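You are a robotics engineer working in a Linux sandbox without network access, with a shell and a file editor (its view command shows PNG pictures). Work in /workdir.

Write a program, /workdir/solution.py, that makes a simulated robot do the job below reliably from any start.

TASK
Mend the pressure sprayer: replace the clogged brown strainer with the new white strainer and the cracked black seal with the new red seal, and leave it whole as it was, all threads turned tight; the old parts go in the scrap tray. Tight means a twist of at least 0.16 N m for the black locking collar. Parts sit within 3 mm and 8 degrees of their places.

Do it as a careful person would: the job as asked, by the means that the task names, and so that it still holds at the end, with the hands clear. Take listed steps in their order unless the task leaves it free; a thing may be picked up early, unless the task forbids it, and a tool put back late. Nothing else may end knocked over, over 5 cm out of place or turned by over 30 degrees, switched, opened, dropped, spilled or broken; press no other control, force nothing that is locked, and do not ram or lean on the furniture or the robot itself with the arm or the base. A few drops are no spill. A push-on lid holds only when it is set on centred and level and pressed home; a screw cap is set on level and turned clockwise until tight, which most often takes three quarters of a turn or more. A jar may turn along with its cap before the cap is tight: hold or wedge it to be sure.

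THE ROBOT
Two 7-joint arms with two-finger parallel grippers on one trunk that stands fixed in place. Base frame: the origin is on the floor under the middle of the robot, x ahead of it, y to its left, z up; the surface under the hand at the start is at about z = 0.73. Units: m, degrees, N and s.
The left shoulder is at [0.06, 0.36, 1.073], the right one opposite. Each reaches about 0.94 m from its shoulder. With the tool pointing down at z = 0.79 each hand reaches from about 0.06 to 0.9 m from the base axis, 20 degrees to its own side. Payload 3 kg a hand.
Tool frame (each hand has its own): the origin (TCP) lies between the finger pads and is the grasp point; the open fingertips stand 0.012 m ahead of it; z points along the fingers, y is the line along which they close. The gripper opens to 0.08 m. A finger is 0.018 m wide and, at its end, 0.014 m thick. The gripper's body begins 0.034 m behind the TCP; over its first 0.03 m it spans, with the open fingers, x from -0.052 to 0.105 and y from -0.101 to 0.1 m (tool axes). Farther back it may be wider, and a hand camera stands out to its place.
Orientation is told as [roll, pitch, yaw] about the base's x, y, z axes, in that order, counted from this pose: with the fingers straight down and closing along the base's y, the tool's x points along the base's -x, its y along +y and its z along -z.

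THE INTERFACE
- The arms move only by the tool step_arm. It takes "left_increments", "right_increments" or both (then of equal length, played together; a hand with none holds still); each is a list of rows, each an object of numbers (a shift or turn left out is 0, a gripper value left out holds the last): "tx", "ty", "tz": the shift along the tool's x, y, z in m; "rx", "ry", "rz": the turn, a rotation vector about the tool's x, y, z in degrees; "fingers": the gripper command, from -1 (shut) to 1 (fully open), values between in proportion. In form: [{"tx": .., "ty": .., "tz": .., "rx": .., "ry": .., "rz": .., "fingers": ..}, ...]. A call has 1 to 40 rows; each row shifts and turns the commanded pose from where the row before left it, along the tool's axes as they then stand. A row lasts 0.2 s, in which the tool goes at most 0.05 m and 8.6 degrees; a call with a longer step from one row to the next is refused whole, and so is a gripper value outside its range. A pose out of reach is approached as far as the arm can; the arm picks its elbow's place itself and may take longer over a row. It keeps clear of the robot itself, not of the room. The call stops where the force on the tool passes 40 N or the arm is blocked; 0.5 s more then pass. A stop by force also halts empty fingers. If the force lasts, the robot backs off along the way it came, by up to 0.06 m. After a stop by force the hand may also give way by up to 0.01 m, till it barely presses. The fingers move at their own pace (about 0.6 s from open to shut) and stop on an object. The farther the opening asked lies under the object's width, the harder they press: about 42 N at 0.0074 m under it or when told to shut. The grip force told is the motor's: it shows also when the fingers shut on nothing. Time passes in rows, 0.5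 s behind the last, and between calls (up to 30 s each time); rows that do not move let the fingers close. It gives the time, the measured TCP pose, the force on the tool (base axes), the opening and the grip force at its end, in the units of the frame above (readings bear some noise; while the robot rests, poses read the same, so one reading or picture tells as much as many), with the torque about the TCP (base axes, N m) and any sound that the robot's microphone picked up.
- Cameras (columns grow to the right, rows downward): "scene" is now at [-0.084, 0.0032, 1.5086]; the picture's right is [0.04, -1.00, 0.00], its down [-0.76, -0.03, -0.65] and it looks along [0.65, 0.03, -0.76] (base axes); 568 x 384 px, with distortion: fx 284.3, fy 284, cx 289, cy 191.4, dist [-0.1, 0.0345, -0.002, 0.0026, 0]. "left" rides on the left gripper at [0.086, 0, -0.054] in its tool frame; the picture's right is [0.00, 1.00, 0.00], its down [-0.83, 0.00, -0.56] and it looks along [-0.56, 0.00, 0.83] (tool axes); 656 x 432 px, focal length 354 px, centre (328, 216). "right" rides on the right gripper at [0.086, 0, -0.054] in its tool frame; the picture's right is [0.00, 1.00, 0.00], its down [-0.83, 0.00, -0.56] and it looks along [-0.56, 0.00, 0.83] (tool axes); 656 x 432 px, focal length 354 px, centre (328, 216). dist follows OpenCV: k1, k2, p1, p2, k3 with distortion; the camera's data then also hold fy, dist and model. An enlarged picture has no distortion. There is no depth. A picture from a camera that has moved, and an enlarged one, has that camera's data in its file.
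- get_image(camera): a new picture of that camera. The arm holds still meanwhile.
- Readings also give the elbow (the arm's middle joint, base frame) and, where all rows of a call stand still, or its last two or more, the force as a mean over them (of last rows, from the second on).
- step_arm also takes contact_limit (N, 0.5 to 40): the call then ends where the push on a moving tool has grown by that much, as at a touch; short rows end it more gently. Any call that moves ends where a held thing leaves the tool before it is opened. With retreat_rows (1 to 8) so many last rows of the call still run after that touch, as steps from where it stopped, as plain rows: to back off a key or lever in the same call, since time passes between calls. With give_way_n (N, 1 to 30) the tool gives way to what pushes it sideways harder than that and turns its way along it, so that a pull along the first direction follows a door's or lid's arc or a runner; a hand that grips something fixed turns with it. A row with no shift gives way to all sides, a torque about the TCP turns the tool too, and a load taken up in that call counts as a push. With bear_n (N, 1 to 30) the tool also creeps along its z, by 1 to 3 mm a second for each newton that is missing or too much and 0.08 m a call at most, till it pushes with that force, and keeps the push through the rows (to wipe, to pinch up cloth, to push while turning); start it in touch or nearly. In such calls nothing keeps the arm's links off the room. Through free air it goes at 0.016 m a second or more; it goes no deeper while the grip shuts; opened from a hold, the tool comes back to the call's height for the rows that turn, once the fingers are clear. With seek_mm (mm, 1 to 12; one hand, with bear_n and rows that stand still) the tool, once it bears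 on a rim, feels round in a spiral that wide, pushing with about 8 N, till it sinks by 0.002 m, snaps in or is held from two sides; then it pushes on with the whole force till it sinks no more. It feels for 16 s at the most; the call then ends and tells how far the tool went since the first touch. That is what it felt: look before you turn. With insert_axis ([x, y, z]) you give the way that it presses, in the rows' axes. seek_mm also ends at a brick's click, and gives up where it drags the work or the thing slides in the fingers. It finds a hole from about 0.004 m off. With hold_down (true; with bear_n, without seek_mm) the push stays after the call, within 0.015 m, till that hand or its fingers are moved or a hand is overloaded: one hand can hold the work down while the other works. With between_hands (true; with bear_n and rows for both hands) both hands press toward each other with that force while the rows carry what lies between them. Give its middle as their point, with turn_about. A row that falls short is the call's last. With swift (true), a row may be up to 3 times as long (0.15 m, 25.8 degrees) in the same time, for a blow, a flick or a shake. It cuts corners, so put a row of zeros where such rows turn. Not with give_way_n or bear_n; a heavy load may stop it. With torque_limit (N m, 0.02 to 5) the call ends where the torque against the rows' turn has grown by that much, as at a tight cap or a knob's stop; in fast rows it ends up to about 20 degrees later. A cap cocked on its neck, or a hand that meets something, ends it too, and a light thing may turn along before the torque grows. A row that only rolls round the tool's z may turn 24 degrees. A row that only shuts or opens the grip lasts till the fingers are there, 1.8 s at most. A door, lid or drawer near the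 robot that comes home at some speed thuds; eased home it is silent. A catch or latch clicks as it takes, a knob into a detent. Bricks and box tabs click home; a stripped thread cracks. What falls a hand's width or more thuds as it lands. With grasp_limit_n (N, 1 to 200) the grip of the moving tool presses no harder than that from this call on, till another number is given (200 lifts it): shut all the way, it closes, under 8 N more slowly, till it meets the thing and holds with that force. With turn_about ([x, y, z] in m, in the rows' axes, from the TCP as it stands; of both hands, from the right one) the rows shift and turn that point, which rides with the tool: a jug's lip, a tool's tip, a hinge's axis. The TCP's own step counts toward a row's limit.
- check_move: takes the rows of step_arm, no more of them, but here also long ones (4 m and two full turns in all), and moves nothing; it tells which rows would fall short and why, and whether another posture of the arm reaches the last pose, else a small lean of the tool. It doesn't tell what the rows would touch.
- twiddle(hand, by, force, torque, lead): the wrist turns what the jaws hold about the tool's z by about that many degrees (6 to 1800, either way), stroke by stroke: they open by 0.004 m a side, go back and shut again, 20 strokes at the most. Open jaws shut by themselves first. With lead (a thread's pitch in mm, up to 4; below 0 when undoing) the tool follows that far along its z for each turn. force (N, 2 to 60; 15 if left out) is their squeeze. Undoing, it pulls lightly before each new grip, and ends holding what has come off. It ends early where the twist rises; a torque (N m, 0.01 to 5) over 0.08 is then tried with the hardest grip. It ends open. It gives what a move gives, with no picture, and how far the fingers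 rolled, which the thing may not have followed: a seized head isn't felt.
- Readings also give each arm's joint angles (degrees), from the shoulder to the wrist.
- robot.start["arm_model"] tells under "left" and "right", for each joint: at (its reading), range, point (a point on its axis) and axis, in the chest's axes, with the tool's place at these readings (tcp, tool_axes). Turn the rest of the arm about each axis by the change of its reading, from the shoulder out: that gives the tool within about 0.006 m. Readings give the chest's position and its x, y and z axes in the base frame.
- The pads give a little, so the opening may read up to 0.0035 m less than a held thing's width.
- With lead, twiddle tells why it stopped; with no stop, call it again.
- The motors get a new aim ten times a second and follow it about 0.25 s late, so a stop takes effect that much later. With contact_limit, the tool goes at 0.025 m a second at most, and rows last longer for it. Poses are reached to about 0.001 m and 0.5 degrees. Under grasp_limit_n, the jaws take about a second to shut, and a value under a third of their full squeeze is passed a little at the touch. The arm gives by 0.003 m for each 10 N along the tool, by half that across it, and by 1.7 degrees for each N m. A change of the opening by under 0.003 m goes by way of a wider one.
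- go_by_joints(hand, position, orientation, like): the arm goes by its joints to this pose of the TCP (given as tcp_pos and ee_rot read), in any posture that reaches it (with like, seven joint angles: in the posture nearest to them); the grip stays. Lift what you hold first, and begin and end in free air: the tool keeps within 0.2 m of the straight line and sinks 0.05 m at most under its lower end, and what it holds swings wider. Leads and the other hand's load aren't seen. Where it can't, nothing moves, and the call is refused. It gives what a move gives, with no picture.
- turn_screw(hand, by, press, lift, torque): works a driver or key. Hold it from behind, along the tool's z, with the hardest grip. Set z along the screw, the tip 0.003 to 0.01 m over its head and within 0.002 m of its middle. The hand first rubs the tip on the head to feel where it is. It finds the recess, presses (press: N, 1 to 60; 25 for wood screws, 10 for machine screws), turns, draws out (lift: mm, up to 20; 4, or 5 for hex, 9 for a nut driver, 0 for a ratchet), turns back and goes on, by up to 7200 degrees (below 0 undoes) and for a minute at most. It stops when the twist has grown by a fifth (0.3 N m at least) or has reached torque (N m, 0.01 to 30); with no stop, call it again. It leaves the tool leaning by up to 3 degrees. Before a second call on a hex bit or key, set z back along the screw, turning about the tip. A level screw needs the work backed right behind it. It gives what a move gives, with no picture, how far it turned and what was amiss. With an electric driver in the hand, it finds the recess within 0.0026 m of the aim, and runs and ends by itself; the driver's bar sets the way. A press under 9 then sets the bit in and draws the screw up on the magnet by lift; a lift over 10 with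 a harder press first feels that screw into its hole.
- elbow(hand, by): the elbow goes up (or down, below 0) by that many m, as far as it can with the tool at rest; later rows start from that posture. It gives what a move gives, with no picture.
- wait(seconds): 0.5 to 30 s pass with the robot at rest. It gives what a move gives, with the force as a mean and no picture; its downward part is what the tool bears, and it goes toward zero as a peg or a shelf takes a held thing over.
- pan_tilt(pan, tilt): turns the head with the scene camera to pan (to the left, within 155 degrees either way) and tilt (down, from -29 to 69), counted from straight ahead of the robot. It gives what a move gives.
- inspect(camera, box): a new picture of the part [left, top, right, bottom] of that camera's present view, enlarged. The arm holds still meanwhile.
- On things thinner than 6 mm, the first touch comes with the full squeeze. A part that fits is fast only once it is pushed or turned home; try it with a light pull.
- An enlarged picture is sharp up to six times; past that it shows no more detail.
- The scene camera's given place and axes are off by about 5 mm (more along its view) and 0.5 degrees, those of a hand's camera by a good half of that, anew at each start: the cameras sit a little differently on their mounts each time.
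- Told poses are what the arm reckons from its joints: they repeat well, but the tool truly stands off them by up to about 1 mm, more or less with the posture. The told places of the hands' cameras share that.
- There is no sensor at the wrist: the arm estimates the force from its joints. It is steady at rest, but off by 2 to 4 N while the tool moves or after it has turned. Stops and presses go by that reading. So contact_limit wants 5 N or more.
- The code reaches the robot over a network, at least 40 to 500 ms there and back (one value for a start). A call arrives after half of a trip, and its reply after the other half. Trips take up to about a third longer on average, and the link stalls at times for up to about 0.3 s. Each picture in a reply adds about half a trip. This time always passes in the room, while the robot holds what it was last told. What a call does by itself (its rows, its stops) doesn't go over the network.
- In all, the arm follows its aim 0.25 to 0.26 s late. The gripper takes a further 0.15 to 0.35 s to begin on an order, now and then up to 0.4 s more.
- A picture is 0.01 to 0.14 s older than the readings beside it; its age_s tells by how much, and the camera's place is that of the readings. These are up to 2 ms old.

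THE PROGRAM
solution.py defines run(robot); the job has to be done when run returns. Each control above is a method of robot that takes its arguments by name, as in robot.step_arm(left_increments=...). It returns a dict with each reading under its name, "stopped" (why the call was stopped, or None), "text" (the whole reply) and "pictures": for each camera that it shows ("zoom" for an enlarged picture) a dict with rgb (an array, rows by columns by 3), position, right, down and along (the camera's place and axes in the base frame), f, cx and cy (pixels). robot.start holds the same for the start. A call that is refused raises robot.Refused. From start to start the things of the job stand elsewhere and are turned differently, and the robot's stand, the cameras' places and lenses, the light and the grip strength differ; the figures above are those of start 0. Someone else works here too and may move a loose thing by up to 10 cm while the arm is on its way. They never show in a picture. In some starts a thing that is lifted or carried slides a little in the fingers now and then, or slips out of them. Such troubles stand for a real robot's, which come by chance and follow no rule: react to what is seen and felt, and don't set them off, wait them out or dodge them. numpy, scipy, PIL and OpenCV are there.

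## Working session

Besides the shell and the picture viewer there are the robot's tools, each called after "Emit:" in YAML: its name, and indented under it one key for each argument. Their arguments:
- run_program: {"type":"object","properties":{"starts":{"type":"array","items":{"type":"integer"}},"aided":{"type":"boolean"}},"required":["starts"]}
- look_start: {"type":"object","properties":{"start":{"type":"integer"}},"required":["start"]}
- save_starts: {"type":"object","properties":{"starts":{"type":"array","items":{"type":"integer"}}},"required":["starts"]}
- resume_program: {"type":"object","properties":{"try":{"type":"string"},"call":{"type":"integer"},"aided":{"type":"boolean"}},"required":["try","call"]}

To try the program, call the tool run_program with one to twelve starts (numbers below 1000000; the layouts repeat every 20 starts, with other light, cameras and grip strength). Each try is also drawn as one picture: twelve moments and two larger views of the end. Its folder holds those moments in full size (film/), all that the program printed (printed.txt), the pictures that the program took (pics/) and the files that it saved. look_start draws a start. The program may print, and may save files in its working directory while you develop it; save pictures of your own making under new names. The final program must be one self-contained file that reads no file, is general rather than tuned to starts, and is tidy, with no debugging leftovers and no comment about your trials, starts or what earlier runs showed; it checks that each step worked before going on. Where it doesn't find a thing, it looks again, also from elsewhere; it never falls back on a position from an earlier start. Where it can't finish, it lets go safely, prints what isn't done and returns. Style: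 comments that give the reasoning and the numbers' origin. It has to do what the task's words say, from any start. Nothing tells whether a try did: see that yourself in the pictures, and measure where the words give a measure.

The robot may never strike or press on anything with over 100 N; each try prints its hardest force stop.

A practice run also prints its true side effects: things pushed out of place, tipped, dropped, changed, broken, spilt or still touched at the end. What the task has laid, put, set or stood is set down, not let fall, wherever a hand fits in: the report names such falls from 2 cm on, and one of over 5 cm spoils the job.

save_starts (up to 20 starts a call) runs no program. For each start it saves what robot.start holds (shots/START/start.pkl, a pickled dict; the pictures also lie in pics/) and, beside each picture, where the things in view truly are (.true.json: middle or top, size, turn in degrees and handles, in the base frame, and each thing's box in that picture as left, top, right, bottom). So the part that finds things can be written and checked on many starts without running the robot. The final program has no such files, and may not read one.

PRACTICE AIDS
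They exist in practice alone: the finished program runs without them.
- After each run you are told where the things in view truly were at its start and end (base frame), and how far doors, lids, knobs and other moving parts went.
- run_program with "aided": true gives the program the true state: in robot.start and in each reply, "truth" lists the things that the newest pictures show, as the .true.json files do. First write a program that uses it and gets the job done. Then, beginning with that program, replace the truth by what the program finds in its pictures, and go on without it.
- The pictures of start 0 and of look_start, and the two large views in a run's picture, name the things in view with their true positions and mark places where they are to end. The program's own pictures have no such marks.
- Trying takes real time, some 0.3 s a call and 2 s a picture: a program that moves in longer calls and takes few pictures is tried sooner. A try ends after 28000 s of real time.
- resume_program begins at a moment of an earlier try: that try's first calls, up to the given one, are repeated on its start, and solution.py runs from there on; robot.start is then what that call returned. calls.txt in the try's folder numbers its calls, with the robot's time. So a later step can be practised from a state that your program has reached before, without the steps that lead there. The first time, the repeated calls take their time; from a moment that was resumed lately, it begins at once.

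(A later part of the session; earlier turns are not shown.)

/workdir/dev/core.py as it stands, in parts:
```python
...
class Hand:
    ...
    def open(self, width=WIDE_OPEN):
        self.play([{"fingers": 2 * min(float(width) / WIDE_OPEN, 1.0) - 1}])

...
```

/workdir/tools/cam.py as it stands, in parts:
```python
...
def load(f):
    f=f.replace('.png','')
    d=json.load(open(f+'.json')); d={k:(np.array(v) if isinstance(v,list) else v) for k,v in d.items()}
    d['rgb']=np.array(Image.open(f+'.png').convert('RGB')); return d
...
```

```bash
cd /workdir && grep -n "!!!\|choose\|take \|shut\|feel\|check_grip\|look_for" runs/041_start141/log.txt | cut -c1-170 | head -40; grep -c "rec " runs/041_start141/log.txt; grep "rec .*\[[6-9][0-9]\.[0-9] 1[1-5][0-9]\." runs/041_start141/log.txt | cut -c1-150 | head -20
```

```text
23:#84 1934s    fit r38 look_for SEAL 0.86 [84.2 133.1 -154.1] tilt 90.32
52:#155 2070s    fit r129 look_for SEAL 0.53 [-130.8 -164.7 -150.0] tilt 112.29
55:#161 2080s    fit r138 look_for SEAL 0.61 [-122.1 -155.9 -157.1] tilt 66.72
64:#174 2102s    fit r171 look_for SEAL 0.43 [-32.5 -200.8 -138.5] tilt 60.42
76:#189 2128s !!! Mishap the old seal was not found
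122:#261 2268s !!! Mishap the old seal was not found
130:#284 2316s    fit r391 look_for SEAL 0.73 [-51.2 -284.3 -170.7] tilt 86.14
137:#314 2376s    fit r416 look_for SEAL 0.83 [85.3 132.0 -157.4] tilt 89.99
146:#350 2429s    fit r427 look_for SEAL 0.85 [83.6 133.2 -155.5] tilt 90.06
148:#377 2468s    choose r429 left cost 13.50 clear 4.42 [-14.9 -1.6 -84.0] [77.1 137.2 40.4] [6.0 30.0]
149:#380 2478s take left old seal
150:#383 2481s    rec r430 take old seal OK 0.72 sc 0.38 0.31 0.12 0.36 tint 0.82 [86.0 128.7 -156.7] tilt 92.38 
151:#383 2481s    take way [0.0 0.0 1.0]
152:#384 2483s    choose r434 left NONE
153:#384 2483s    choose r435 right NONE
154:#384 2483s !!! Mishap no hand can get at the old seal
168:#429 2548s    fit r449 look_for SEAL 0.85 [83.9 132.8 -156.3] tilt 90.34
170:#456 2585s    choose r451 left cost 13.50 clear 4.71 [-14.9 -1.9 -84.1] [77.3 136.8 40.4] [6.0 30.0]
171:#459 2593s take left old seal
172:#462 2596s    rec r452 take old seal OK 0.85 sc 0.36 0.30 0.13 0.35 tint 0.79 [85.7 130.5 -155.6] tilt 92.74 
173:#464 2600s    feel 40.00 left 0.40 off [0.3 0.3 0.4] F [-0.9 1.4 0.4]
174:#465 2602s    shut left True 11.60
175:#465 2602s    take way [0.0 0.0 1.0]
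177:#466 2603s    choose r456 left cost 0.00 clear 26.65 [-0.0 -0.0 -119.8] [-69.4 -226.2 47.2]
181:#474 2619s    feel 32.00 left 0.49 off [1.0 0.1 0.0] F [-1.2 -0.5 0.5]
191:#496 2648s    fit r471 look_for STRAINER 0.90 [-71.0 -164.5 -172.2] tilt 0.12
109
#81 1928s    rec r28 shown old seal NO 0.35 sc 0.40 0.31 0.42 0.36 tint 0.78 [69.9 131.7 -153.5] tilt 82.47 
#81 1928s    rec r30 shown old seal OK 0.76 sc 0.44 0.37 0.39 0.43 tint 0.92 [84.3 133.3 -155.8] tilt 90.38 
#84 1934s    rec r34 shown old seal OK 0.88 sc 0.56 0.33 0.37 0.28 tint 0.97 [85.3 132.4 -156.4] tilt 90.21 
#99 1953s    rec r42 shown old seal NO 0.68 sc 0.32 0.42 0.32 0.30 tint 0.60 [70.3 124.5 -154.6] tilt 89.55 
#99 1953s    rec r54 shown old seal NO 0.63 sc 0.41 0.48 0.37 0.41 tint 0.79 [69.3 131.9 -154.8] tilt 90.09 
#202 2157s    rec r219 shown old seal NO 0.30 sc 0.33 0.33 0.35 0.32 tint 0.70 [69.4 133.3 -151.2] tilt 82.62 
#202 2157s    rec r222 shown old seal NO 0.70 sc 0.35 0.42 0.42 0.33 tint 0.75 [67.9 131.2 -155.9] tilt 89.68 
#311 2371s    rec r405 shown old seal NO 0.49 sc 0.35 0.46 0.39 0.36 tint 0.75 [83.4 131.5 -153.5] tilt 86.42 
#311 2371s    rec r408 shown old seal OK 0.83 sc 0.54 0.42 0.34 0.39 tint 0.90 [84.9 133.1 -155.9] tilt 90.16 
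#314 2376s    rec r412 shown old seal OK 0.85 sc 0.51 0.36 0.34 0.37 tint 0.90 [83.6 132.9 -153.8] tilt 90.42 
#347 2425s    rec r419 shown old seal OK 0.83 sc 0.52 0.33 0.38 0.33 tint 0.95 [83.8 133.5 -156.4] tilt 89.91 
#350 2429s    rec r423 shown old seal OK 0.80 sc 0.48 0.40 0.34 0.31 tint 0.92 [86.0 131.4 -160.8] tilt 89.71 
#383 2481s    rec r430 take old seal OK 0.72 sc 0.38 0.31 0.12 0.36 tint 0.82 [86.0 128.7 -156.7] tilt 92.38 
#393 2498s    rec r438 is_scrapped old seal OK 0.75 sc 0.45 tint 0.79 [85.8 131.0 -158.2] tilt 87.49 
#426 2542s    rec r441 shown old seal OK 0.81 sc 0.49 0.44 0.43 0.40 tint 0.91 [83.4 137.0 -159.6] tilt 90.36 
#429 2548s    rec r445 shown old seal OK 0.87 sc 0.57 0.44 0.27 0.30 tint 0.87 [83.8 132.8 -156.3] tilt 90.14 
#462 2596s    rec r452 take old seal OK 0.85 sc 0.36 0.30 0.13 0.35 tint 0.79 [85.7 130.5 -155.6] tilt 92.74 
```

```bash
cd /workdir && ./mk final && cp solution.py /tmp/solution_042.py && md5sum solution.py && awk 'length>120' solution.py | wc -l; grep -n -i "truth\|pickle\|log(\"\|[^.a-z_]open(\|debug\|TODO\|trial\|start [0-9]\|layout\|earlier run" solution.py; grep -n "print(\|^import\|^from" solution.py; python3 -m pyflakes solution.py 2>&1 | head -3; sed -n 1,28p solution.py
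```

```text
2101 /workdir/solution.py
bccba752ffaa489220c28abd609d3f4d  solution.py
0
940:    def open(self, width=WIDE_OPEN):
14:import functools
15:import itertools
17:import cv2
18:import numpy as np
19:from scipy import ndimage
20:from scipy.optimize import least_squares
21:from scipy.spatial.transform import Rotation
2068:                print(f"Setback: {mishap}.")
2095:        print("The sprayer is mended and the old parts are in the scrap tray.")
2097:        print(f"Stopped: {trouble}. Not done: {', '.join(name for name, _ in steps)}.")
2101:        print("Not done: the hands are not clear of the work.")
python3.13: No module named pyflakes
"""Mend the pressure sprayer: new strainer, new seal, old parts into the scrap tray.

The leaflet gives the stack on the tank's neck, from below: strainer, seal, pump, collar.
All four are turned parts, so one method finds them all: the edges of a solid of revolution
are fitted to the pictures. The fits have under a millimetre of play, so each hand's camera
is first calibrated on the sprayer, and each part is measured again as it sits in the fingers.

Things may be moved by someone else or slip from the fingers. So each part is looked for just
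before it is taken, each step is checked, and after a Mishap the step begins anew with a look.
The steps themselves are at the end of the file, in the class Job.

Units: m, degrees, N; tables of shapes are in mm.
"""
import functools
import itertools

import cv2
import numpy as np
from scipy import ndimage
from scipy.optimize import least_squares
from scipy.spatial.transform import Rotation

MM = 0.001
X, Y, UP = np.eye(3)


# ---------------------------------------------------------------------------- geometry
```

Emit:
run_program:
  starts: [188,189,190,191,192,193,194,195,196,197,198,199]

```text
start 188: the program ran to its end; ended at 768 s after 431 calls; force stops 0; side effects: none; picture: runs/042_start188/film.png
truly, at the start (base frame, m): new white strainer middle [0.603, 0.116, 0.78], turned 10.0 degrees; new red seal middle [0.566, -0.079, 0.744], turned -77.0 degrees; yellow-handled air pump middle [0.505, 0.14, 0.917], turned -90.0 degrees; black locking collar middle [0.505, 0.14, 0.922], turned -90.0 degrees; scrap tray top [0.433, -0.065, 0.742], turned -90.0 degrees; white spray button middle [0.612, -0.255, 0.839], slid to -0.0 (shut 0.0, open 0.005); white spray head middle [0.612, -0.255, 0.807], turned 70.0 degrees; pink spray button middle [0.682, -0.282, 0.837], slid to -0.0 (shut 0.0, open 0.005); pink spray head middle [0.682, -0.282, 0.805], turned -140.0 degrees; purple spray button middle [0.739, -0.273, 0.837], slid to -0.0 (shut 0.0, open 0.005); purple spray head middle [0.739, -0.273, 0.805], turned -30.0 degrees; flip lid of the solution bottle middle [0.844, -0.289, 0.893], turned to -0.0 degrees (shut 0.0, open 150.0); teal cap middle [0.844, -0.289, 0.883], turned 160.0 degrees; white-topped spray bottle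 middle [0.612, -0.255, 0.777], turned 70.0 degrees; pink-topped spray bottle middle [0.682, -0.282, 0.776], turned -140.0 degrees; pressure sprayer tank middle [0.505, 0.147, 0.826], turned -90.0 degrees
truly, at the end (base frame, m): new white strainer middle [0.504, 0.14, 0.881], turned 158.0 degrees; new red seal middle [0.504, 0.141, 0.926], turned -98.0 degrees; yellow-handled air pump middle [0.504, 0.141, 0.917], turned -16.0 degrees; black locking collar middle [0.504, 0.14, 0.922], turned 3.0 degrees; clogged brown strainer middle [0.433, -0.016, 0.784], turned -148.0 degrees; cracked black seal middle [0.434, -0.074, 0.748], turned 148.0 degrees; scrap tray top [0.433, -0.065, 0.742], turned -90.0 degrees; white spray button middle [0.612, -0.255, 0.839], slid to -0.0 (shut 0.0, open 0.005)
truly, parts that move: white spray button slides from 0 (shut) to 5 (open) mm: -0 at the start, -0 to -0 on the way, -0 at the end; pink spray button slides from 0 (shut) to 5 (open) mm: -0 at the start, -0 to -0 on the way, -0 at the end; purple spray button slides from 0 (shut) to 5 (open) mm: -0 at the start, -0 to -0 on the way, -0 at the end; flip lid of the solution bottle turns from 0 (shut) to 150 (open) degrees: -0 at the start, -0 to -0 on the way, -0 at the end; blue spray button slides from 0 (shut) to 5 (open) mm: -0 at the start, -0 to -0 on the way, -0 at the end; green spray button slides from 0 (shut) to 5 (open) mm: -0 at the start, -0 to -0 on the way, -0 at the end; dip tube of the white head turns from -32 (shut) to 32 (open) degrees: -0.1 at the start, -0.1 to -0.1 on the way, -0.1 at the end; dip tube of the purple head turns from -32 (shut) to 32 (open) degrees: -0.1 at the start, -0.1 to -0.1 on the way, -0.1 at the end
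The sprayer is mended and the old parts are in the scrap tray.

start 189: the program ran to its end; ended at 784 s after 465 calls; force stops 0; side effects: none; picture: runs/042_start189/film.png
truly, at the start (base frame, m): new white strainer middle [0.639, 0.065, 0.78], turned -146.0 degrees; new red seal middle [0.545, -0.164, 0.744], turned 38.0 degrees; yellow-handled air pump middle [0.505, 0.14, 0.917], turned -90.0 degrees; black locking collar middle [0.505, 0.14, 0.922], turned -90.0 degrees; scrap tray top [0.433, -0.065, 0.742], turned -90.0 degrees; white spray button middle [0.612, -0.255, 0.839], slid to -0.0 (shut 0.0, open 0.005); white spray head middle [0.612, -0.255, 0.807], turned 70.0 degrees; pink spray button middle [0.682, -0.282, 0.837], slid to -0.0 (shut 0.0, open 0.005); purple spray button middle [0.739, -0.273, 0.837], slid to -0.0 (shut 0.0, open 0.005); pressure sprayer tank middle [0.505, 0.147, 0.826], turned -90.0 degrees; pink spray head middle [0.682, -0.282, 0.805], turned -140.0 degrees; flip lid of the solution bottle middle [0.844, -0.289, 0.893], turned to -0.0 degrees (shut 0.0, open 150.0); purple spray head middle [0.739, -0.273, 0.805], turned -30.0 degrees; teal cap middle [0.844, -0.289, 0.883], turned 160.0 degrees; white-topped spray bottle middle [0.612, -0.255, 0.777], turned 70.0 degrees; dip tube of the white head middle [0.612, -0.251, 0.756], turned to -0.1 degrees (shut -32.0, open 32.0)
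truly, at the end (base frame, m): new white strainer middle [0.505, 0.14, 0.881], turned -109.0 degrees; yellow-handled air pump middle [0.505, 0.14, 0.917], turned -10.0 degrees; black locking collar middle [0.505, 0.14, 0.922], turned 14.0 degrees; clogged brown strainer middle [0.434, -0.016, 0.784], turned -148.0 degrees; cracked black seal middle [0.433, -0.075, 0.748], turned -92.0 degrees; scrap tray top [0.433, -0.065, 0.742], turned -90.0 degrees; white spray button middle [0.612, -0.255, 0.839], slid to -0.0 (shut 0.0, open 0.005)
truly, parts that move: white spray button slides from 0 (shut) to 5 (open) mm: -0 at the start, -0 to -0 on the way, -0 at the end; pink spray button slides from 0 (shut) to 5 (open) mm: -0 at the start, -0 to -0 on the way, -0 at the end; purple spray button slides from 0 (shut) to 5 (open) mm: -0 at the start, -0 to -0 on the way, -0 at the end; flip lid of the solution bottle turns from 0 (shut) to 150 (open) degrees: -0 at the start, -0 to -0 on the way, -0 at the end; dip tube of the white head turns from -32 (shut) to 32 (open) degrees: -0.1 at the start, -0.1 to -0.1 on the way, -0.1 at the end; blue spray button slides from 0 (shut) to 5 (open) mm: -0 at the start, -0 to -0 on the way, -0 at the end; green spray button slides from 0 (shut) to 5 (open) mm: -0 at the start, -0 to -0 on the way, -0 at the end; dip tube of the pink head turns from -32 (shut) to 32 (open) degrees: -0.1 at the start, -0.1 to -0.1 on the way, -0.1 at the end
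Setback: the collar is no longer where it was.
The sprayer is mended and the old parts are in the scrap tray.

start 190: the program ran to its end; ended at 644 s after 426 calls; force stops 0; side effects: none; picture: runs/042_start190/film.png
truly, at the start (base frame, m): new white strainer middle [0.565, -0.008, 0.78], turned 178.0 degrees; new red seal middle [0.548, -0.157, 0.744], turned -39.0 degrees; yellow-handled air pump middle [0.455, 0.14, 0.917], turned -90.0 degrees; black locking collar middle [0.455, 0.14, 0.922], turned -90.0 degrees; scrap tray top [0.383, -0.065, 0.742], turned -90.0 degrees; flip lid of the solution bottle middle [0.794, -0.289, 0.893], turned to -0.0 degrees (shut 0.0, open 150.0); teal cap middle [0.794, -0.289, 0.883], turned 160.0 degrees; purple spray button middle [0.689, -0.273, 0.837], slid to -0.0 (shut 0.0, open 0.005); pink spray button middle [0.632, -0.282, 0.837], slid to -0.0 (shut 0.0, open 0.005); white spray button middle [0.562, -0.255, 0.839], slid to -0.0 (shut 0.0, open 0.005); pressure sprayer tank middle [0.455, 0.147, 0.826], turned -90.0 degrees; purple spray head middle [0.689, -0.273, 0.805], turned -30.0 degrees; pink spray head middle [0.632, -0.282, 0.805], turned -140.0 degrees; white spray head middle [0.562, -0.255, 0.807], turned 70.0 degrees; purple-topped spray bottle middle [0.689, -0.273, 0.776], turned -30.0 degrees; pink-topped spray bottle middle [0.632, -0.282, 0.776], turned -140.0 degrees
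truly, at the end (base frame, m): new white strainer middle [0.454, 0.14, 0.881], turned 136.0 degrees; yellow-handled air pump middle [0.454, 0.141, 0.917], turned -15.0 degrees; black locking collar middle [0.455, 0.14, 0.922], turned -2.0 degrees; clogged brown strainer middle [0.405, -0.024, 0.784], turned -132.0 degrees; cracked black seal middle [0.382, -0.075, 0.748], turned 151.0 degrees; scrap tray top [0.383, -0.065, 0.742], turned -90.0 degrees; white spray button middle [0.562, -0.255, 0.839], slid to -0.0 (shut 0.0, open 0.005); white spray head middle [0.562, -0.255, 0.807], turned 70.0 degrees; pressure sprayer tank middle [0.455, 0.148, 0.826], turned -90.0 degrees; blue spray button middle [0.57, 0.55, 0.837], slid to -0.0 (shut 0.0, open 0.005)
truly, parts that move: flip lid of the solution bottle turns from 0 (shut) to 150 (open) degrees: -0 at the start, -0 to -0 on the way, -0 at the end; purple spray button slides from 0 (shut) to 5 (open) mm: -0 at the start, -0 to -0 on the way, -0 at the end; pink spray button slides from 0 (shut) to 5 (open) mm: -0 at the start, -0 to -0 on the way, -0 at the end; white spray button slides from 0 (shut) to 5 (open) mm: -0 at the start, -0 to -0 on the way, -0 at the end; blue spray button slides from 0 (shut) to 5 (open) mm: -0 at the start, -0 to -0 on the way, -0 at the end; green spray button slides from 0 (shut) to 5 (open) mm: -0 at the start, -0 to -0 on the way, -0 at the end; dip tube of the white head turns from -32 (shut) to 32 (open) degrees: -0.1 at the start, -0.1 to -0.1 on the way, -0.1 at the end; dip tube of the pink head turns from -32 (shut) to 32 (open) degrees: -0.1 at the start, -0.1 to -0.1 on the way, -0.1 at the end
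The sprayer is mended and the old parts are in the scrap tray.

start 191: the program ran to its end; ended at 894 s after 574 calls; force stops 0; side effects: none; picture: runs/042_start191/film.png
truly, at the start (base frame, m): new white strainer middle [0.536, 0.019, 0.78], turned -8.0 degrees; new red seal middle [0.502, 0.146, 0.744], turned 136.0 degrees; yellow-handled air pump middle [0.405, 0.14, 0.917], turned -90.0 degrees; black locking collar middle [0.405, 0.14, 0.922], turned -90.0 degrees; scrap tray top [0.333, -0.065, 0.742], turned -90.0 degrees; flip lid of the solution bottle middle [0.744, -0.289, 0.893], turned to -0.0 degrees (shut 0.0, open 150.0); teal cap middle [0.744, -0.289, 0.883], turned 160.0 degrees; purple spray button middle [0.639, -0.273, 0.837], slid to -0.0 (shut 0.0, open 0.005); pink spray button middle [0.582, -0.282, 0.837], slid to -0.0 (shut 0.0, open 0.005); white spray button middle [0.512, -0.255, 0.839], slid to -0.0 (shut 0.0, open 0.005); purple spray head middle [0.639, -0.273, 0.805], turned -30.0 degrees; blue spray button middle [0.52, 0.55, 0.837], slid to -0.0 (shut 0.0, open 0.005); pink spray head middle [0.582, -0.282, 0.805], turned -140.0 degrees; pressure sprayer tank middle [0.405, 0.147, 0.826], turned -90.0 degrees; white spray head middle [0.512, -0.255, 0.807], turned 70.0 degrees; blue spray head middle [0.52, 0.55, 0.805], turned 0.0 degrees
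truly, at the end (base frame, m): new white strainer middle [0.405, 0.141, 0.881], turned 27.0 degrees; new red seal middle [0.404, 0.14, 0.926], turned 17.0 degrees; yellow-handled air pump middle [0.404, 0.14, 0.917], turned -27.0 degrees; black locking collar middle [0.405, 0.14, 0.922], turned 0.0 degrees; clogged brown strainer middle [0.312, -0.024, 0.784], turned -164.0 degrees; cracked black seal middle [0.334, -0.077, 0.748], turned 154.0 degrees; scrap tray top [0.333, -0.065, 0.742], turned -90.0 degrees; white spray button middle [0.512, -0.255, 0.839], slid to -0.0 (shut 0.0, open 0.005); white spray head middle [0.512, -0.255, 0.807], turned 70.0 degrees; blue spray button middle [0.52, 0.55, 0.837], slid to -0.0 (shut 0.0, open 0.005); pink spray button middle [0.582, -0.282, 0.837], slid to -0.0 (shut 0.0, open 0.005); pressure sprayer tank middle [0.405, 0.148, 0.826], turned -91.0 degrees; blue spray head middle [0.52, 0.55, 0.805], turned 0.0 degrees; pink spray head middle [0.582, -0.282, 0.805], turned -140.0 degrees; white-topped spray bottle middle [0.512, -0.255, 0.777], turned 70.0 degrees
truly, parts that move: flip lid of the solution bottle turns from 0 (shut) to 150 (open) degrees: -0 at the start, -0 to -0 on the way, -0 at the end; purple spray button slides from 0 (shut) to 5 (open) mm: -0 at the start, -0 to -0 on the way, -0 at the end; pink spray button slides from 0 (shut) to 5 (open) mm: -0 at the start, -0 to -0 on the way, -0 at the end; white spray button slides from 0 (shut) to 5 (open) mm: -0 at the start, -0 to -0 on the way, -0 at the end; blue spray button slides from 0 (shut) to 5 (open) mm: -0 at the start, -0 to -0 on the way, -0 at the end; green spray button slides from 0 (shut) to 5 (open) mm: -0 at the start, -0 to -0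 on the way, -0 at the end; dip tube of the white head turns from -32 (shut) to 32 (open) degrees: -0.1 at the start, -0.1 to -0.1 on the way, -0.1 at the end; dip tube of the green head turns from -32 (shut) to 32 (open) degrees: -0.1 at the start, -0.1 to -0.1 on the way, -0.1 at the end
Setback: the new seal slipped out of the fingers.
Setback: the new seal does not sit right.
Setback: the pump slipped out of the fingers.
The sprayer is mended and the old parts are in the scrap tray.

start 192: the program ran to its end; ended at 807 s after 426 calls; force stops 0; side effects: none; picture: runs/042_start192/film.png
truly, at the start (base frame, m): new white strainer middle [0.48, -0.246, 0.772], turned -103.0 degrees; new red seal middle [0.619, 0.003, 0.744], turned 125.0 degrees; yellow-handled air pump middle [0.505, 0.09, 0.917], turned -90.0 degrees; black locking collar middle [0.505, 0.09, 0.922], turned -90.0 degrees; scrap tray top [0.433, -0.115, 0.742], turned -90.0 degrees; pressure sprayer tank middle [0.505, 0.097, 0.826], turned -90.0 degrees; white spray button middle [0.612, -0.305, 0.839], slid to -0.0 (shut 0.0, open 0.005); white spray head middle [0.612, -0.305, 0.807], turned 70.0 degrees; pink spray button middle [0.682, -0.332, 0.837], slid to -0.0 (shut 0.0, open 0.005); pink spray head middle [0.682, -0.332, 0.805], turned -140.0 degrees; purple spray button middle [0.739, -0.323, 0.837], slid to -0.0 (shut 0.0, open 0.005); purple spray head middle [0.739, -0.323, 0.805], turned -30.0 degrees; flip lid of the solution bottle middle [0.844, -0.339, 0.893], turned to -0.0 degrees (shut 0.0, open 150.0); sprayer repair board middle [0.495, 0.09, 0.756], turned -90.0 degrees; teal cap middle [0.844, -0.339, 0.883], turned 160.0 degrees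; blue spray button middle [0.62, 0.5, 0.837], slid to -0.0 (shut 0.0, open 0.005)
truly, at the end (base frame, m): new red seal middle [0.505, 0.09, 0.926], turned 164.0 degrees; yellow-handled air pump middle [0.505, 0.089, 0.917], turned -10.0 degrees; black locking collar middle [0.505, 0.09, 0.922], turned -4.0 degrees; clogged brown strainer middle [0.433, -0.066, 0.784], turned -134.0 degrees; cracked black seal middle [0.431, -0.124, 0.748], turned -87.0 degrees; scrap tray top [0.433, -0.115, 0.742], turned -90.0 degrees; white spray button middle [0.612, -0.305, 0.839], slid to -0.0 (shut 0.0, open 0.005); white spray head middle [0.612, -0.305, 0.807], turned 70.0 degrees; white suction hose middle [0.428, 0.465, 0.734]
truly, parts that move: white spray button slides from 0 (shut) to 5 (open) mm: -0 at the start, -0 to -0 on the way, -0 at the end; pink spray button slides from 0 (shut) to 5 (open) mm: -0 at the start, -0 to -0 on the way, -0 at the end; purple spray button slides from 0 (shut) to 5 (open) mm: -0 at the start, -0 to -0 on the way, -0 at the end; flip lid of the solution bottle turns from 0 (shut) to 150 (open) degrees: -0 at the start, -0 to -0 on the way, -0 at the end; blue spray button slides from 0 (shut) to 5 (open) mm: -0 at the start, -0 to -0 on the way, -0 at the end; dip tube of the white head turns from -32 (shut) to 32 (open) degrees: -0.1 at the start, -0.1 to -0.1 on the way, -0.1 at the end; green spray button slides from 0 (shut) to 5 (open) mm: -0 at the start, -0 to -0 on the way, -0 at the end; dip tube of the pink head turns from -32 (shut) to 32 (open) degrees: -0.1 at the start, -0.1 to -0.1 on the way, -0.1 at the end
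The sprayer is mended and the old parts are in the scrap tray.

start 193: the program ran to its end; ended at 655 s after 431 calls; force stops 0; side effects: none; picture: runs/042_start193/film.png
truly, at the start (base frame, m): new white strainer middle [0.739, 0.009, 0.78], turned -47.0 degrees; new red seal middle [0.732, 0.089, 0.744], turned 128.0 degrees; yellow-handled air pump middle [0.605, 0.14, 0.917], turned -90.0 degrees; black locking collar middle [0.605, 0.14, 0.922], turned -90.0 degrees; scrap tray top [0.533, -0.065, 0.742], turned -90.0 degrees; white spray button middle [0.712, -0.255, 0.839], slid to -0.0 (shut 0.0, open 0.005); white spray head middle [0.712, -0.255, 0.807], turned 70.0 degrees; pink spray button middle [0.782, -0.282, 0.837], slid to -0.0 (shut 0.0, open 0.005); pink spray head middle [0.782, -0.282, 0.805], turned -140.0 degrees; white-topped spray bottle middle [0.712, -0.255, 0.777], turned 70.0 degrees; scrap tray middle [0.533, -0.065, 0.753], turned -90.0 degrees; pressure sprayer tank middle [0.605, 0.147, 0.826], turned -90.0 degrees; dip tube of the white head middle [0.712, -0.251, 0.756], turned to -0.1 degrees (shut -32.0, open 32.0); purple spray button middle [0.839, -0.273, 0.837], slid to -0.0 (shut 0.0, open 0.005)
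truly, at the end (base frame, m): new white strainer middle [0.605, 0.14, 0.881], turned -16.0 degrees; new red seal middle [0.605, 0.14, 0.926], turned 81.0 degrees; yellow-handled air pump middle [0.605, 0.14, 0.917], turned -15.0 degrees; black locking collar middle [0.605, 0.14, 0.922], turned -7.0 degrees; clogged brown strainer middle [0.535, -0.017, 0.784], turned -149.0 degrees; cracked black seal middle [0.534, -0.076, 0.748], turned -97.0 degrees; scrap tray top [0.533, -0.065, 0.742], turned -90.0 degrees
truly, parts that move: white spray button slides from 0 (shut) to 5 (open) mm: -0 at the start, -0 to -0 on the way, -0 at the end; pink spray button slides from 0 (shut) to 5 (open) mm: -0 at the start, -0 to -0 on the way, -0 at the end; dip tube of the white head turns from -32 (shut) to 32 (open) degrees: -0.1 at the start, -0.1 to -0.1 on the way, -0.1 at the end; purple spray button slides from 0 (shut) to 5 (open) mm: -0 at the start, -0 to -0 on the way, -0 at the end; blue spray button slides from 0 (shut) to 5 (open) mm: -0 at the start, -0 to -0 on the way, -0 at the end; green spray button slides from 0 (shut) to 5 (open) mm: -0 at the start, -0 to -0 on the way, -0 at the end; flip lid of the solution bottle turns from 0 (shut) to 150 (open) degrees: -0 at the start, -0 to -0 on the way, -0 at the end
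Setback: the new seal does not sit right.
The sprayer is mended and the old parts are in the scrap tray.

start 194: the program ran to its end; ended at 599 s after 432 calls; force stops 0; side effects: none; picture: runs/042_start194/film.png
truly, at the start (base frame, m): new white strainer middle [0.534, -0.012, 0.78], turned -70.0 degrees; new red seal middle [0.443, -0.111, 0.744], turned 65.0 degrees; yellow-handled air pump middle [0.405, 0.09, 0.917], turned -90.0 degrees; black locking collar middle [0.405, 0.09, 0.922], turned -90.0 degrees; scrap tray top [0.333, -0.115, 0.742], turned -90.0 degrees; white spray button middle [0.513, -0.305, 0.839], slid to -0.0 (shut 0.0, open 0.005); pink spray button middle [0.582, -0.331, 0.837], slid to -0.0 (shut 0.0, open 0.005); white spray head middle [0.513, -0.305, 0.807], turned 70.0 degrees; purple spray button middle [0.639, -0.323, 0.837], slid to -0.0 (shut 0.0, open 0.005); pink spray head middle [0.582, -0.331, 0.805], turned -140.0 degrees; flip lid of the solution bottle middle [0.744, -0.338, 0.893], turned to -0.0 degrees (shut 0.0, open 150.0); purple spray head middle [0.639, -0.323, 0.805], turned -30.0 degrees; teal cap middle [0.744, -0.339, 0.883], turned 160.0 degrees; pressure sprayer leaflet middle [0.701, 0.004, 0.863], turned -88.0 degrees; white-topped spray bottle middle [0.513, -0.305, 0.777], turned 70.0 degrees; pressure sprayer tank middle [0.405, 0.097, 0.826], turned -90.0 degrees
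truly, at the end (base frame, m): new white strainer middle [0.406, 0.09, 0.881], turned -106.0 degrees; new red seal middle [0.405, 0.09, 0.926], turned 96.0 degrees; yellow-handled air pump middle [0.405, 0.09, 0.917], turned -27.0 degrees; black locking collar middle [0.405, 0.09, 0.922], turned 4.0 degrees; clogged brown strainer middle [0.334, -0.064, 0.784], turned -137.0 degrees; cracked black seal middle [0.335, -0.124, 0.748], turned -82.0 degrees; scrap tray top [0.333, -0.115, 0.742], turned -90.0 degrees; white spray button middle [0.513, -0.305, 0.839], slid to -0.0 (shut 0.0, open 0.005); white spray head middle [0.513, -0.305, 0.807], turned 70.0 degrees; blue spray button middle [0.52, 0.5, 0.837], slid to -0.0 (shut 0.0, open 0.005); blue spray head middle [0.52, 0.5, 0.805], turned 0.0 degrees; pink spray button middle [0.582, -0.331, 0.837], slid to -0.0 (shut 0.0, open 0.005); pink spray head middle [0.582, -0.331, 0.805], turned -140.0 degrees; white-topped spray bottle middle [0.513, -0.305, 0.777], turned 70.0 degrees; white suction hose middle [0.328, 0.465, 0.734]; orange hose coupling middle [0.447, 0.445, 0.737], turned -90.0 degrees
truly, parts that move: white spray button slides from 0 (shut) to 5 (open) mm: -0 at the start, -0 to -0 on the way, -0 at the end; pink spray button slides from 0 (shut) to 5 (open) mm: -0 at the start, -0 to -0 on the way, -0 at the end; purple spray button slides from 0 (shut) to 5 (open) mm: -0 at the start, -0 to -0 on the way, -0 at the end; flip lid of the solution bottle turns from 0 (shut) to 150 (open) degrees: -0 at the start, -0 to -0 on the way, -0 at the end; blue spray button slides from 0 (shut) to 5 (open) mm: -0 at the start, -0 to -0 on the way, -0 at the end; dip tube of the white head turns from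 -32 (shut) to 32 (open) degrees: -0.1 at the start, -0.1 to -0.1 on the way, -0.1 at the end; green spray button slides from 0 (shut) to 5 (open) mm: -0 at the start, -0 to -0 on the way, -0 at the end; dip tube of the pink head turns from -32 (shut) to 32 (open) degrees: -0.1 at the start, -0.1 to -0.1 on the way, -0.1 at the end
The sprayer is mended and the old parts are in the scrap tray.

start 195: the program ran to its end; ended at 665 s after 444 calls; force stops 0; side effects: none; picture: runs/042_start195/film.png
truly, at the start (base frame, m): new white strainer middle [0.644, -0.267, 0.751], turned 5.0 degrees; new red seal middle [0.736, 0.023, 0.744], turned 157.0 degrees; yellow-handled air pump middle [0.605, 0.09, 0.917], turned -90.0 degrees; black locking collar middle [0.605, 0.09, 0.922], turned -90.0 degrees; scrap tray top [0.533, -0.115, 0.742], turned -90.0 degrees; white spray button middle [0.712, -0.305, 0.839], slid to -0.0 (shut 0.0, open 0.005); white spray head middle [0.712, -0.305, 0.807], turned 70.0 degrees; pressure sprayer tank middle [0.605, 0.097, 0.826], turned -90.0 degrees; scrap tray middle [0.533, -0.115, 0.753], turned -90.0 degrees; pink spray button middle [0.782, -0.332, 0.837], slid to -0.0 (shut 0.0, open 0.005); white-topped spray bottle middle [0.712, -0.305, 0.777], turned 70.0 degrees; pink spray head middle [0.782, -0.332, 0.805], turned -140.0 degrees; dip tube of the white head middle [0.712, -0.301, 0.756], turned to -0.1 degrees (shut -32.0, open 32.0)
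truly, at the end (base frame, m): new white strainer middle [0.605, 0.09, 0.881], turned -44.0 degrees; yellow-handled air pump middle [0.605, 0.09, 0.917], turned -15.0 degrees; black locking collar middle [0.605, 0.09, 0.922], turned 2.0 degrees; clogged brown strainer middle [0.533, -0.068, 0.784], turned -149.0 degrees; cracked black seal middle [0.534, -0.124, 0.748], turned 148.0 degrees; scrap tray top [0.533, -0.115, 0.742], turned -90.0 degrees
truly, parts that move: white spray button slides from 0 (shut) to 5 (open) mm: -0 at the start, -0 to -0 on the way, -0 at the end; pink spray button slides from 0 (shut) to 5 (open) mm: -0 at the start, -0 to -0 on the way, -0 at the end; dip tube of the white head turns from -32 (shut) to 32 (open) degrees: -0.1 at the start, -0.1 to -0.1 on the way, -0.1 at the end; blue spray button slides from 0 (shut) to 5 (open) mm: -0 at the start, -0 to -0 on the way, -0 at the end; green spray button slides from 0 (shut) to 5 (open) mm: -0 at the start, -0 to -0 on the way, -0 at the end; purple spray button slides from 0 (shut) to 5 (open) mm: -0 at the start, -0 to -0 on the way, -0 at the end; dip tube of the pink head turns from -32 (shut) to 32 (open) degrees: -0.1 at the start, -0.1 to -0.1 on the way, -0.1 at the end; flip lid of the solution bottle turns from 0 (shut) to 150 (open) degrees: -0 at the start, -0 to -0 on the way, -0 at the end
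The sprayer is mended and the old parts are in the scrap tray.

start 196: the program ran to its end; ended at 637 s after 419 calls; force stops 0; side effects: none; picture: runs/042_start196/film.png
truly, at the start (base frame, m): new white strainer middle [0.534, -0.001, 0.78], turned 164.0 degrees; new red seal middle [0.529, -0.107, 0.744], turned -80.0 degrees; yellow-handled air pump middle [0.405, 0.14, 0.917], turned -90.0 degrees; black locking collar middle [0.405, 0.14, 0.922], turned -90.0 degrees; scrap tray top [0.356, -0.066, 0.742], turned 91.0 degrees; flip lid of the solution bottle middle [0.744, -0.289, 0.893], turned to -0.0 degrees (shut 0.0, open 150.0); teal cap middle [0.744, -0.289, 0.883], turned 160.0 degrees; purple spray button middle [0.639, -0.273, 0.837], slid to -0.0 (shut 0.0, open 0.005); pink spray button middle [0.582, -0.282, 0.837], slid to -0.0 (shut 0.0, open 0.005); purple spray head middle [0.639, -0.273, 0.805], turned -30.0 degrees; pink spray head middle [0.582, -0.282, 0.805], turned -140.0 degrees; white spray head middle [0.512, -0.255, 0.807], turned 70.0 degrees; solution bottle middle [0.744, -0.289, 0.808], turned 160.0 degrees; purple-topped spray bottle middle [0.639, -0.273, 0.776], turned -30.0 degrees; pink-topped spray bottle middle [0.582, -0.282, 0.776], turned -140.0 degrees; dip tube of the purple head middle [0.635, -0.274, 0.756], turned to -0.1 degrees (shut -32.0, open 32.0)
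truly, at the end (base frame, m): new white strainer middle [0.405, 0.14, 0.881], turned 134.0 degrees; new red seal middle [0.405, 0.14, 0.926], turned -89.0 degrees; yellow-handled air pump middle [0.404, 0.14, 0.917], turned -21.0 degrees; black locking collar middle [0.405, 0.14, 0.922], turned -6.0 degrees; clogged brown strainer middle [0.356, -0.018, 0.784], turned -134.0 degrees; cracked black seal middle [0.356, -0.076, 0.748], turned 154.0 degrees; scrap tray top [0.356, -0.066, 0.742], turned 91.0 degrees; white spray button middle [0.512, -0.255, 0.839], slid to -0.0 (shut 0.0, open 0.005); white spray head middle [0.512, -0.255, 0.807], turned 70.0 degrees; blue spray button middle [0.52, 0.55, 0.837], slid to -0.0 (shut 0.0, open 0.005); pink spray button middle [0.582, -0.282, 0.837], slid to -0.0 (shut 0.0, open 0.005); pressure sprayer tank middle [0.405, 0.147, 0.826], turned -90.0 degrees; blue spray head middle [0.52, 0.55, 0.805], turned 0.0 degrees; pink spray head middle [0.582, -0.282, 0.805], turned -140.0 degrees
truly, parts that move: flip lid of the solution bottle turns from 0 (shut) to 150 (open) degrees: -0 at the start, -0 to -0 on the way, -0 at the end; purple spray button slides from 0 (shut) to 5 (open) mm: -0 at the start, -0 to -0 on the way, -0 at the end; pink spray button slides from 0 (shut) to 5 (open) mm: -0 at the start, -0 to -0 on the way, -0 at the end; dip tube of the purple head turns from -32 (shut) to 32 (open) degrees: -0.1 at the start, -0.1 to -0.1 on the way, -0.1 at the end; blue spray button slides from 0 (shut) to 5 (open) mm: -0 at the start, -0 to -0 on the way, -0 at the end; white spray button slides from 0 (shut) to 5 (open) mm: -0 at the start, -0 to -0 on the way, -0 at the end; green spray button slides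 from 0 (shut) to 5 (open) mm: -0 at the start, -0 to -0 on the way, -0 at the end; dip tube of the white head turns from -32 (shut) to 32 (open) degrees: -0.1 at the start, -0.1 to -0.1 on the way, -0.1 at the end
The sprayer is mended and the old parts are in the scrap tray.

start 197: the program ran to its end; ended at 1573 s after 1136 calls; force stops 0; side effects: sprayer tank tipped; sprayer tank was pushed out of place; picture: runs/042_start197/film.png
truly, at the start (base frame, m): new white strainer middle [0.432, -0.052, 0.78], turned 88.0 degrees; new red seal middle [0.537, -0.139, 0.744], turned 90.0 degrees; yellow-handled air pump middle [0.405, 0.14, 0.917], turned -90.0 degrees; black locking collar middle [0.405, 0.14, 0.922], turned -90.0 degrees; scrap tray top [0.333, -0.065, 0.742], turned -90.0 degrees; white spray button middle [0.513, -0.255, 0.839], slid to -0.0 (shut 0.0, open 0.005); white spray head middle [0.513, -0.255, 0.807], turned 70.0 degrees; pink spray button middle [0.582, -0.281, 0.837], slid to -0.0 (shut 0.0, open 0.005); purple spray button middle [0.639, -0.273, 0.837], slid to -0.0 (shut 0.0, open 0.005); pink spray head middle [0.582, -0.281, 0.805], turned -140.0 degrees; purple spray head middle [0.639, -0.273, 0.805], turned -30.0 degrees; flip lid of the solution bottle middle [0.744, -0.288, 0.893], turned to -0.0 degrees (shut 0.0, open 150.0); teal cap middle [0.744, -0.289, 0.883], turned 160.0 degrees; white-topped spray bottle middle [0.513, -0.255, 0.777], turned 70.0 degrees; pressure sprayer tank middle [0.405, 0.147, 0.826], turned -90.0 degrees; dip tube of the white head middle [0.512, -0.251, 0.756], turned to -0.1 degrees (shut -32.0, open 32.0)
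truly, at the end (base frame, m): new white strainer middle [0.475, -0.114, 0.784], turned -38.0 degrees; new red seal middle [0.537, -0.139, 0.744], turned 90.0 degrees; yellow-handled air pump middle [0.48, 0.314, 0.801], turned -61.0 degrees; black locking collar middle [0.397, 0.374, 0.756], turned 173.0 degrees; clogged brown strainer middle [0.411, 0.043, 0.857], turned -87.0 degrees; cracked black seal middle [0.333, -0.074, 0.748], turned -85.0 degrees; scrap tray top [0.333, -0.065, 0.742], turned -90.0 degrees; white spray button middle [0.513, -0.255, 0.839], slid to -0.0 (shut 0.0, open 0.005); white spray head middle [0.513, -0.255, 0.807], turned 70.0 degrees; blue spray button middle [0.52, 0.55, 0.837], slid to -0.0 (shut 0.0, open 0.005); pink spray button middle [0.582, -0.281, 0.837], slid to -0.0 (shut 0.0, open 0.005); blue spray head middle [0.52, 0.55, 0.805], turned 0.0 degrees; pink spray head middle [0.582, -0.281, 0.805], turned -140.0 degrees; pressure sprayer tank middle [0.408, 0.094, 0.832], turned -87.0 degrees
truly, parts that move: white spray button slides from 0 (shut) to 5 (open) mm: -0 at the start, -0 to -0 on the way, -0 at the end; pink spray button slides from 0 (shut) to 5 (open) mm: -0 at the start, -0 to -0 on the way, -0 at the end; purple spray button slides from 0 (shut) to 5 (open) mm: -0 at the start, -0 to -0 on the way, -0 at the end; flip lid of the solution bottle turns from 0 (shut) to 150 (open) degrees: -0 at the start, -0 to -0 on the way, -0 at the end; dip tube of the white head turns from -32 (shut) to 32 (open) degrees: -0.1 at the start, -0.1 to -0.1 on the way, -0.1 at the end; blue spray button slides from 0 (shut) to 5 (open) mm: -0 at the start, -0 to -0 on the way, -0 at the end; green spray button slides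 from 0 (shut) to 5 (open) mm: -0 at the start, -0 to -0 on the way, -0 at the end; dip tube of the pink head turns from -32 (shut) to 32 (open) degrees: -0.1 at the start, -0.1 to -0.1 on the way, -0.1 at the end
Setback: what was under the old strainer came along with it.
Setback: the old strainer was not found.
Setback: the old strainer was not found.
Setback: the old strainer was not found.
Setback: there is no room to put the new strainer down.
Setback: the place for the new strainer is not in sight.
Setback: the place for the new strainer is not in sight.
Setback: the place for the new strainer is not in sight.
Setback: the place for the new strainer is not in sight.
Setback: the place for the new strainer is not in sight.
Setback: the place for the new strainer is not in sight.
Setback: the place for the new strainer is not in sight.
Stopped: 8 tries went wrong. Not done: fit the new strainer, fit the new seal, put back the pump, put back the collar, tighten the collar, see both old parts into the scrap tray.

start 198: the program ran to its end; ended at 695 s after 428 calls; force stops 0; side effects: none; picture: runs/042_start198/film.png
truly, at the start (base frame, m): new white strainer middle [0.5, 0.008, 0.78], turned -12.0 degrees; new red seal middle [0.482, -0.186, 0.74], turned 162.0 degrees; yellow-handled air pump middle [0.405, 0.14, 0.917], turned -90.0 degrees; black locking collar middle [0.405, 0.14, 0.922], turned -90.0 degrees; scrap tray top [0.333, -0.065, 0.742], turned -90.0 degrees; white spray button middle [0.512, -0.255, 0.839], slid to -0.0 (shut 0.0, open 0.005); pink spray button middle [0.582, -0.282, 0.837], slid to -0.0 (shut 0.0, open 0.005); flip lid of the solution bottle middle [0.744, -0.289, 0.893], turned to -0.0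 degrees (shut 0.0, open 150.0); purple spray button middle [0.639, -0.273, 0.837], slid to -0.0 (shut 0.0, open 0.005); white spray head middle [0.512, -0.255, 0.807], turned 70.0 degrees; teal cap middle [0.744, -0.289, 0.883], turned 160.0 degrees; pink spray head middle [0.582, -0.282, 0.805], turned -140.0 degrees; blue spray button middle [0.52, 0.55, 0.837], slid to -0.0 (shut 0.0, open 0.005); purple spray head middle [0.639, -0.273, 0.805], turned -30.0 degrees; green spray button middle [0.63, 0.57, 0.839], slid to -0.0 (shut 0.0, open 0.005); blue spray head middle [0.52, 0.55, 0.805], turned 0.0 degrees
truly, at the end (base frame, m): new white strainer middle [0.405, 0.14, 0.881], turned 34.0 degrees; yellow-handled air pump middle [0.405, 0.14, 0.917], turned -16.0 degrees; black locking collar middle [0.405, 0.14, 0.922], turned 9.0 degrees; clogged brown strainer middle [0.333, -0.017, 0.784], turned -134.0 degrees; cracked black seal middle [0.335, -0.074, 0.748], turned 153.0 degrees; scrap tray top [0.333, -0.065, 0.742], turned -90.0 degrees; white spray button middle [0.512, -0.255, 0.839], slid to -0.0 (shut 0.0, open 0.005); white spray head middle [0.512, -0.255, 0.807], turned 70.0 degrees; blue spray button middle [0.52, 0.55, 0.837], slid to -0.0 (shut 0.0, open 0.005); pink spray button middle [0.582, -0.282, 0.837], slid to -0.0 (shut 0.0, open 0.005); pressure sprayer tank middle [0.405, 0.147, 0.826], turned -89.0 degrees; blue spray head middle [0.52, 0.55, 0.805], turned 0.0 degrees; pink spray head middle [0.582, -0.282, 0.805], turned -140.0 degrees; white-topped spray bottle middle [0.512, -0.255, 0.777], turned 70.0 degrees
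truly, parts that move: white spray button slides from 0 (shut) to 5 (open) mm: -0 at the start, -0 to -0 on the way, -0 at the end; pink spray button slides from 0 (shut) to 5 (open) mm: -0 at the start, -0 to -0 on the way, -0 at the end; flip lid of the solution bottle turns from 0 (shut) to 150 (open) degrees: -0 at the start, -0 to -0 on the way, -0 at the end; purple spray button slides from 0 (shut) to 5 (open) mm: -0 at the start, -0 to -0 on the way, -0 at the end; blue spray button slides from 0 (shut) to 5 (open) mm: -0 at the start, -0 to -0 on the way, -0 at the end; green spray button slides from 0 (shut) to 5 (open) mm: -0 at the start, -0 to -0 on the way, -0 at the end; dip tube of the white head turns from -32 (shut) to 32 (open) degrees: -0.1 at the start, -0.1 to -0.1 on the way, -0.1 at the end; dip tube of the purple head turns from -32 (shut) to 32 (open) degrees: -0.1 at the start, -0.1 to -0.1 on the way, -0.1 at the end
The sprayer is mended and the old parts are in the scrap tray.

start 199: the program ran to its end; ended at 729 s after 430 calls; force stops 0; side effects: none; picture: runs/042_start199/film.png
truly, at the start (base frame, m): new white strainer middle [0.607, 0.065, 0.78], turned -75.0 degrees; new red seal middle [0.615, -0.182, 0.741], turned -180.0 degrees; yellow-handled air pump middle [0.505, 0.14, 0.917], turned -90.0 degrees; black locking collar middle [0.505, 0.14, 0.922], turned -90.0 degrees; scrap tray top [0.433, -0.065, 0.742], turned -90.0 degrees; white spray button middle [0.612, -0.255, 0.839], slid to -0.0 (shut 0.0, open 0.005); pressure sprayer tank middle [0.505, 0.147, 0.826], turned -90.0 degrees; white spray head middle [0.612, -0.255, 0.807], turned 70.0 degrees; pink spray button middle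 [0.682, -0.282, 0.837], slid to -0.0 (shut 0.0, open 0.005); pink spray head middle [0.682, -0.282, 0.805], turned -140.0 degrees; purple spray button middle [0.739, -0.273, 0.837], slid to -0.0 (shut 0.0, open 0.005); purple spray head middle [0.739, -0.273, 0.805], turned -30.0 degrees; flip lid of the solution bottle middle [0.844, -0.289, 0.893], turned to -0.0 degrees (shut 0.0, open 150.0); white-topped spray bottle middle [0.612, -0.255, 0.777], turned 70.0 degrees; teal cap middle [0.844, -0.289, 0.883], turned 160.0 degrees; dip tube of the white head middle [0.612, -0.251, 0.756], turned to -0.1 degrees (shut -32.0, open 32.0)
truly, at the end (base frame, m): new white strainer middle [0.504, 0.14, 0.881], turned 102.0 degrees; yellow-handled air pump middle [0.504, 0.14, 0.917], turned -13.0 degrees; black locking collar middle [0.505, 0.14, 0.922], turned -10.0 degrees; clogged brown strainer middle [0.455, -0.026, 0.784], turned -148.0 degrees; cracked black seal middle [0.434, -0.074, 0.748], turned 148.0 degrees; scrap tray top [0.433, -0.065, 0.742], turned -90.0 degrees; white spray button middle [0.612, -0.255, 0.839], slid to -0.0 (shut 0.0, open 0.005)
truly, parts that move: white spray button slides from 0 (shut) to 5 (open) mm: -0 at the start, -0 to -0 on the way, -0 at the end; pink spray button slides from 0 (shut) to 5 (open) mm: -0 at the start, -0 to -0 on the way, -0 at the end; purple spray button slides from 0 (shut) to 5 (open) mm: -0 at the start, -0 to -0 on the way, -0 at the end; flip lid of the solution bottle turns from 0 (shut) to 150 (open) degrees: -0 at the start, -0 to -0 on the way, -0 at the end; dip tube of the white head turns from -32 (shut) to 32 (open) degrees: -0.1 at the start, -0.1 to -0.1 on the way, -0.1 at the end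; blue spray button slides from 0 (shut) to 5 (open) mm: -0 at the start, -0 to -0 on the way, -0 at the end; green spray button slides from 0 (shut) to 5 (open) mm: -0 at the start, -0 to -0 on the way, -0 at the end; dip tube of the pink head turns from -32 (shut) to 32 (open) degrees: -0.1 at the start, -0.1 to -0.1 on the way, -0.1 at the end
The sprayer is mended and the old parts are in the scrap tray.
```

```bash
cd /workdir; ls runs/042_start197/pics | grep png | sed -n 30,50p | tr '\n' ' '; sed -n 178,215p runs/042_start197/calls.txt | tr '\n' ';'; ls runs/042_start197/film
```

```text
1034_zoom.png 1037_zoom.png 1040_zoom.png 1043_zoom.png 1046_zoom.png 1049_zoom.png 1052_zoom.png 1058_zoom.png 105_zoom.png 1065_zoom.png 1068_zoom.png 1071_zoom.png 1075_zoom.png 1078_zoom.png 1081_zoom.png 1085_zoom.png 1088_zoom.png 1091_zoom.png 1094_zoom.png 1098_zoom.png 1110_zoom.png 178 243.4 s inspect;179 245.3 s go_by_joints;180 246.4 s wait;181 246.4 s inspect;182 249.2 s go_by_joints;183 250.2 s step_arm;184 251.2 s wait;185 251.3 s inspect;186 252.7 s step_arm;187 253.5 s step_arm;188 255.2 s step_arm;189 256.9 s step_arm;190 259.2 s step_arm;191 260.3 s wait;192 260.3 s inspect;193 264.6 s step_arm;194 266.2 s step_arm;195 267.2 s step_arm;196 269.6 s go_by_joints;197 270.7 s wait;198 270.8 s inspect;199 272.2 s go_by_joints;200 273.3 s wait;201 273.3 s inspect;202 274.9 s go_by_joints;203 275.9 s wait;204 276.0 s inspect;205 277.9 s go_by_joints;206 278.9 s wait;207 279.0 s inspect;208 280.6 s go_by_joints;209 281.7 s wait;210 281.7 s inspect;211 284.0 s go_by_joints;212 285.1 s wait;213 285.1 s inspect;214 287.1 s go_by_joints;215 288.1 s wait;00_0s.png
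01_46s.png
02_103s.png
03_149s.png
04_234s.png
05_360s.png
06_556s.png
07_728s.png
08_901s.png
09_1054s.png
10_1304s.png
11_1573s.png
```

```bash
cd /workdir && python3 - <<'EOF'
import cv2,numpy as np,json
d='runs/042_start197/pics/'
ims=[]
for k in (181,185,192,198):
    im=cv2.imread(d+'%d_zoom.png'%k); j=json.load(open(d+'%d_zoom.json'%k))
    print(k,{a:np.round(b,4).tolist() for a,b in j.items() if a in('position','along','right')})
    im=(255*(im/255)**.7).astype('uint8'); im=cv2.resize(im,(520,342)); cv2.putText(im,str(k),(5,18),0,.6,(0,255,255)); ims.append(im)
cv2.imwrite('/tmp/a.png',np.vstack([np.hstack(ims[:2]),np.hstack(ims[2:])]))
EOF
grep -l "came along" runs/*/printed.txt
```

```text
181 {'position': [0.3334, 0.1859, 1.0197], 'right': [0.5352, 0.8447, 0.0012], 'along': [0.4757, -0.3003, -0.8267]}
185 {'position': [0.2577, -0.0288, 0.8496], 'right': [0.5008, 0.8656, 0.0018], 'along': [0.479, -0.2754, -0.8335]}
runs/042_start197/printed.txt[ WARN:0@0.055] global loadsave.cpp:275 findDecoder imread_('runs/042_start197/pics/192_zoom.png'): can't open/read file: check file path/integrity
Traceback (most recent call last):
  File "<stdin>", line 5, in <module>
FileNotFoundError: [Errno 2] No such file or directory: 'runs/042_start197/pics/192_zoom.json'
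```

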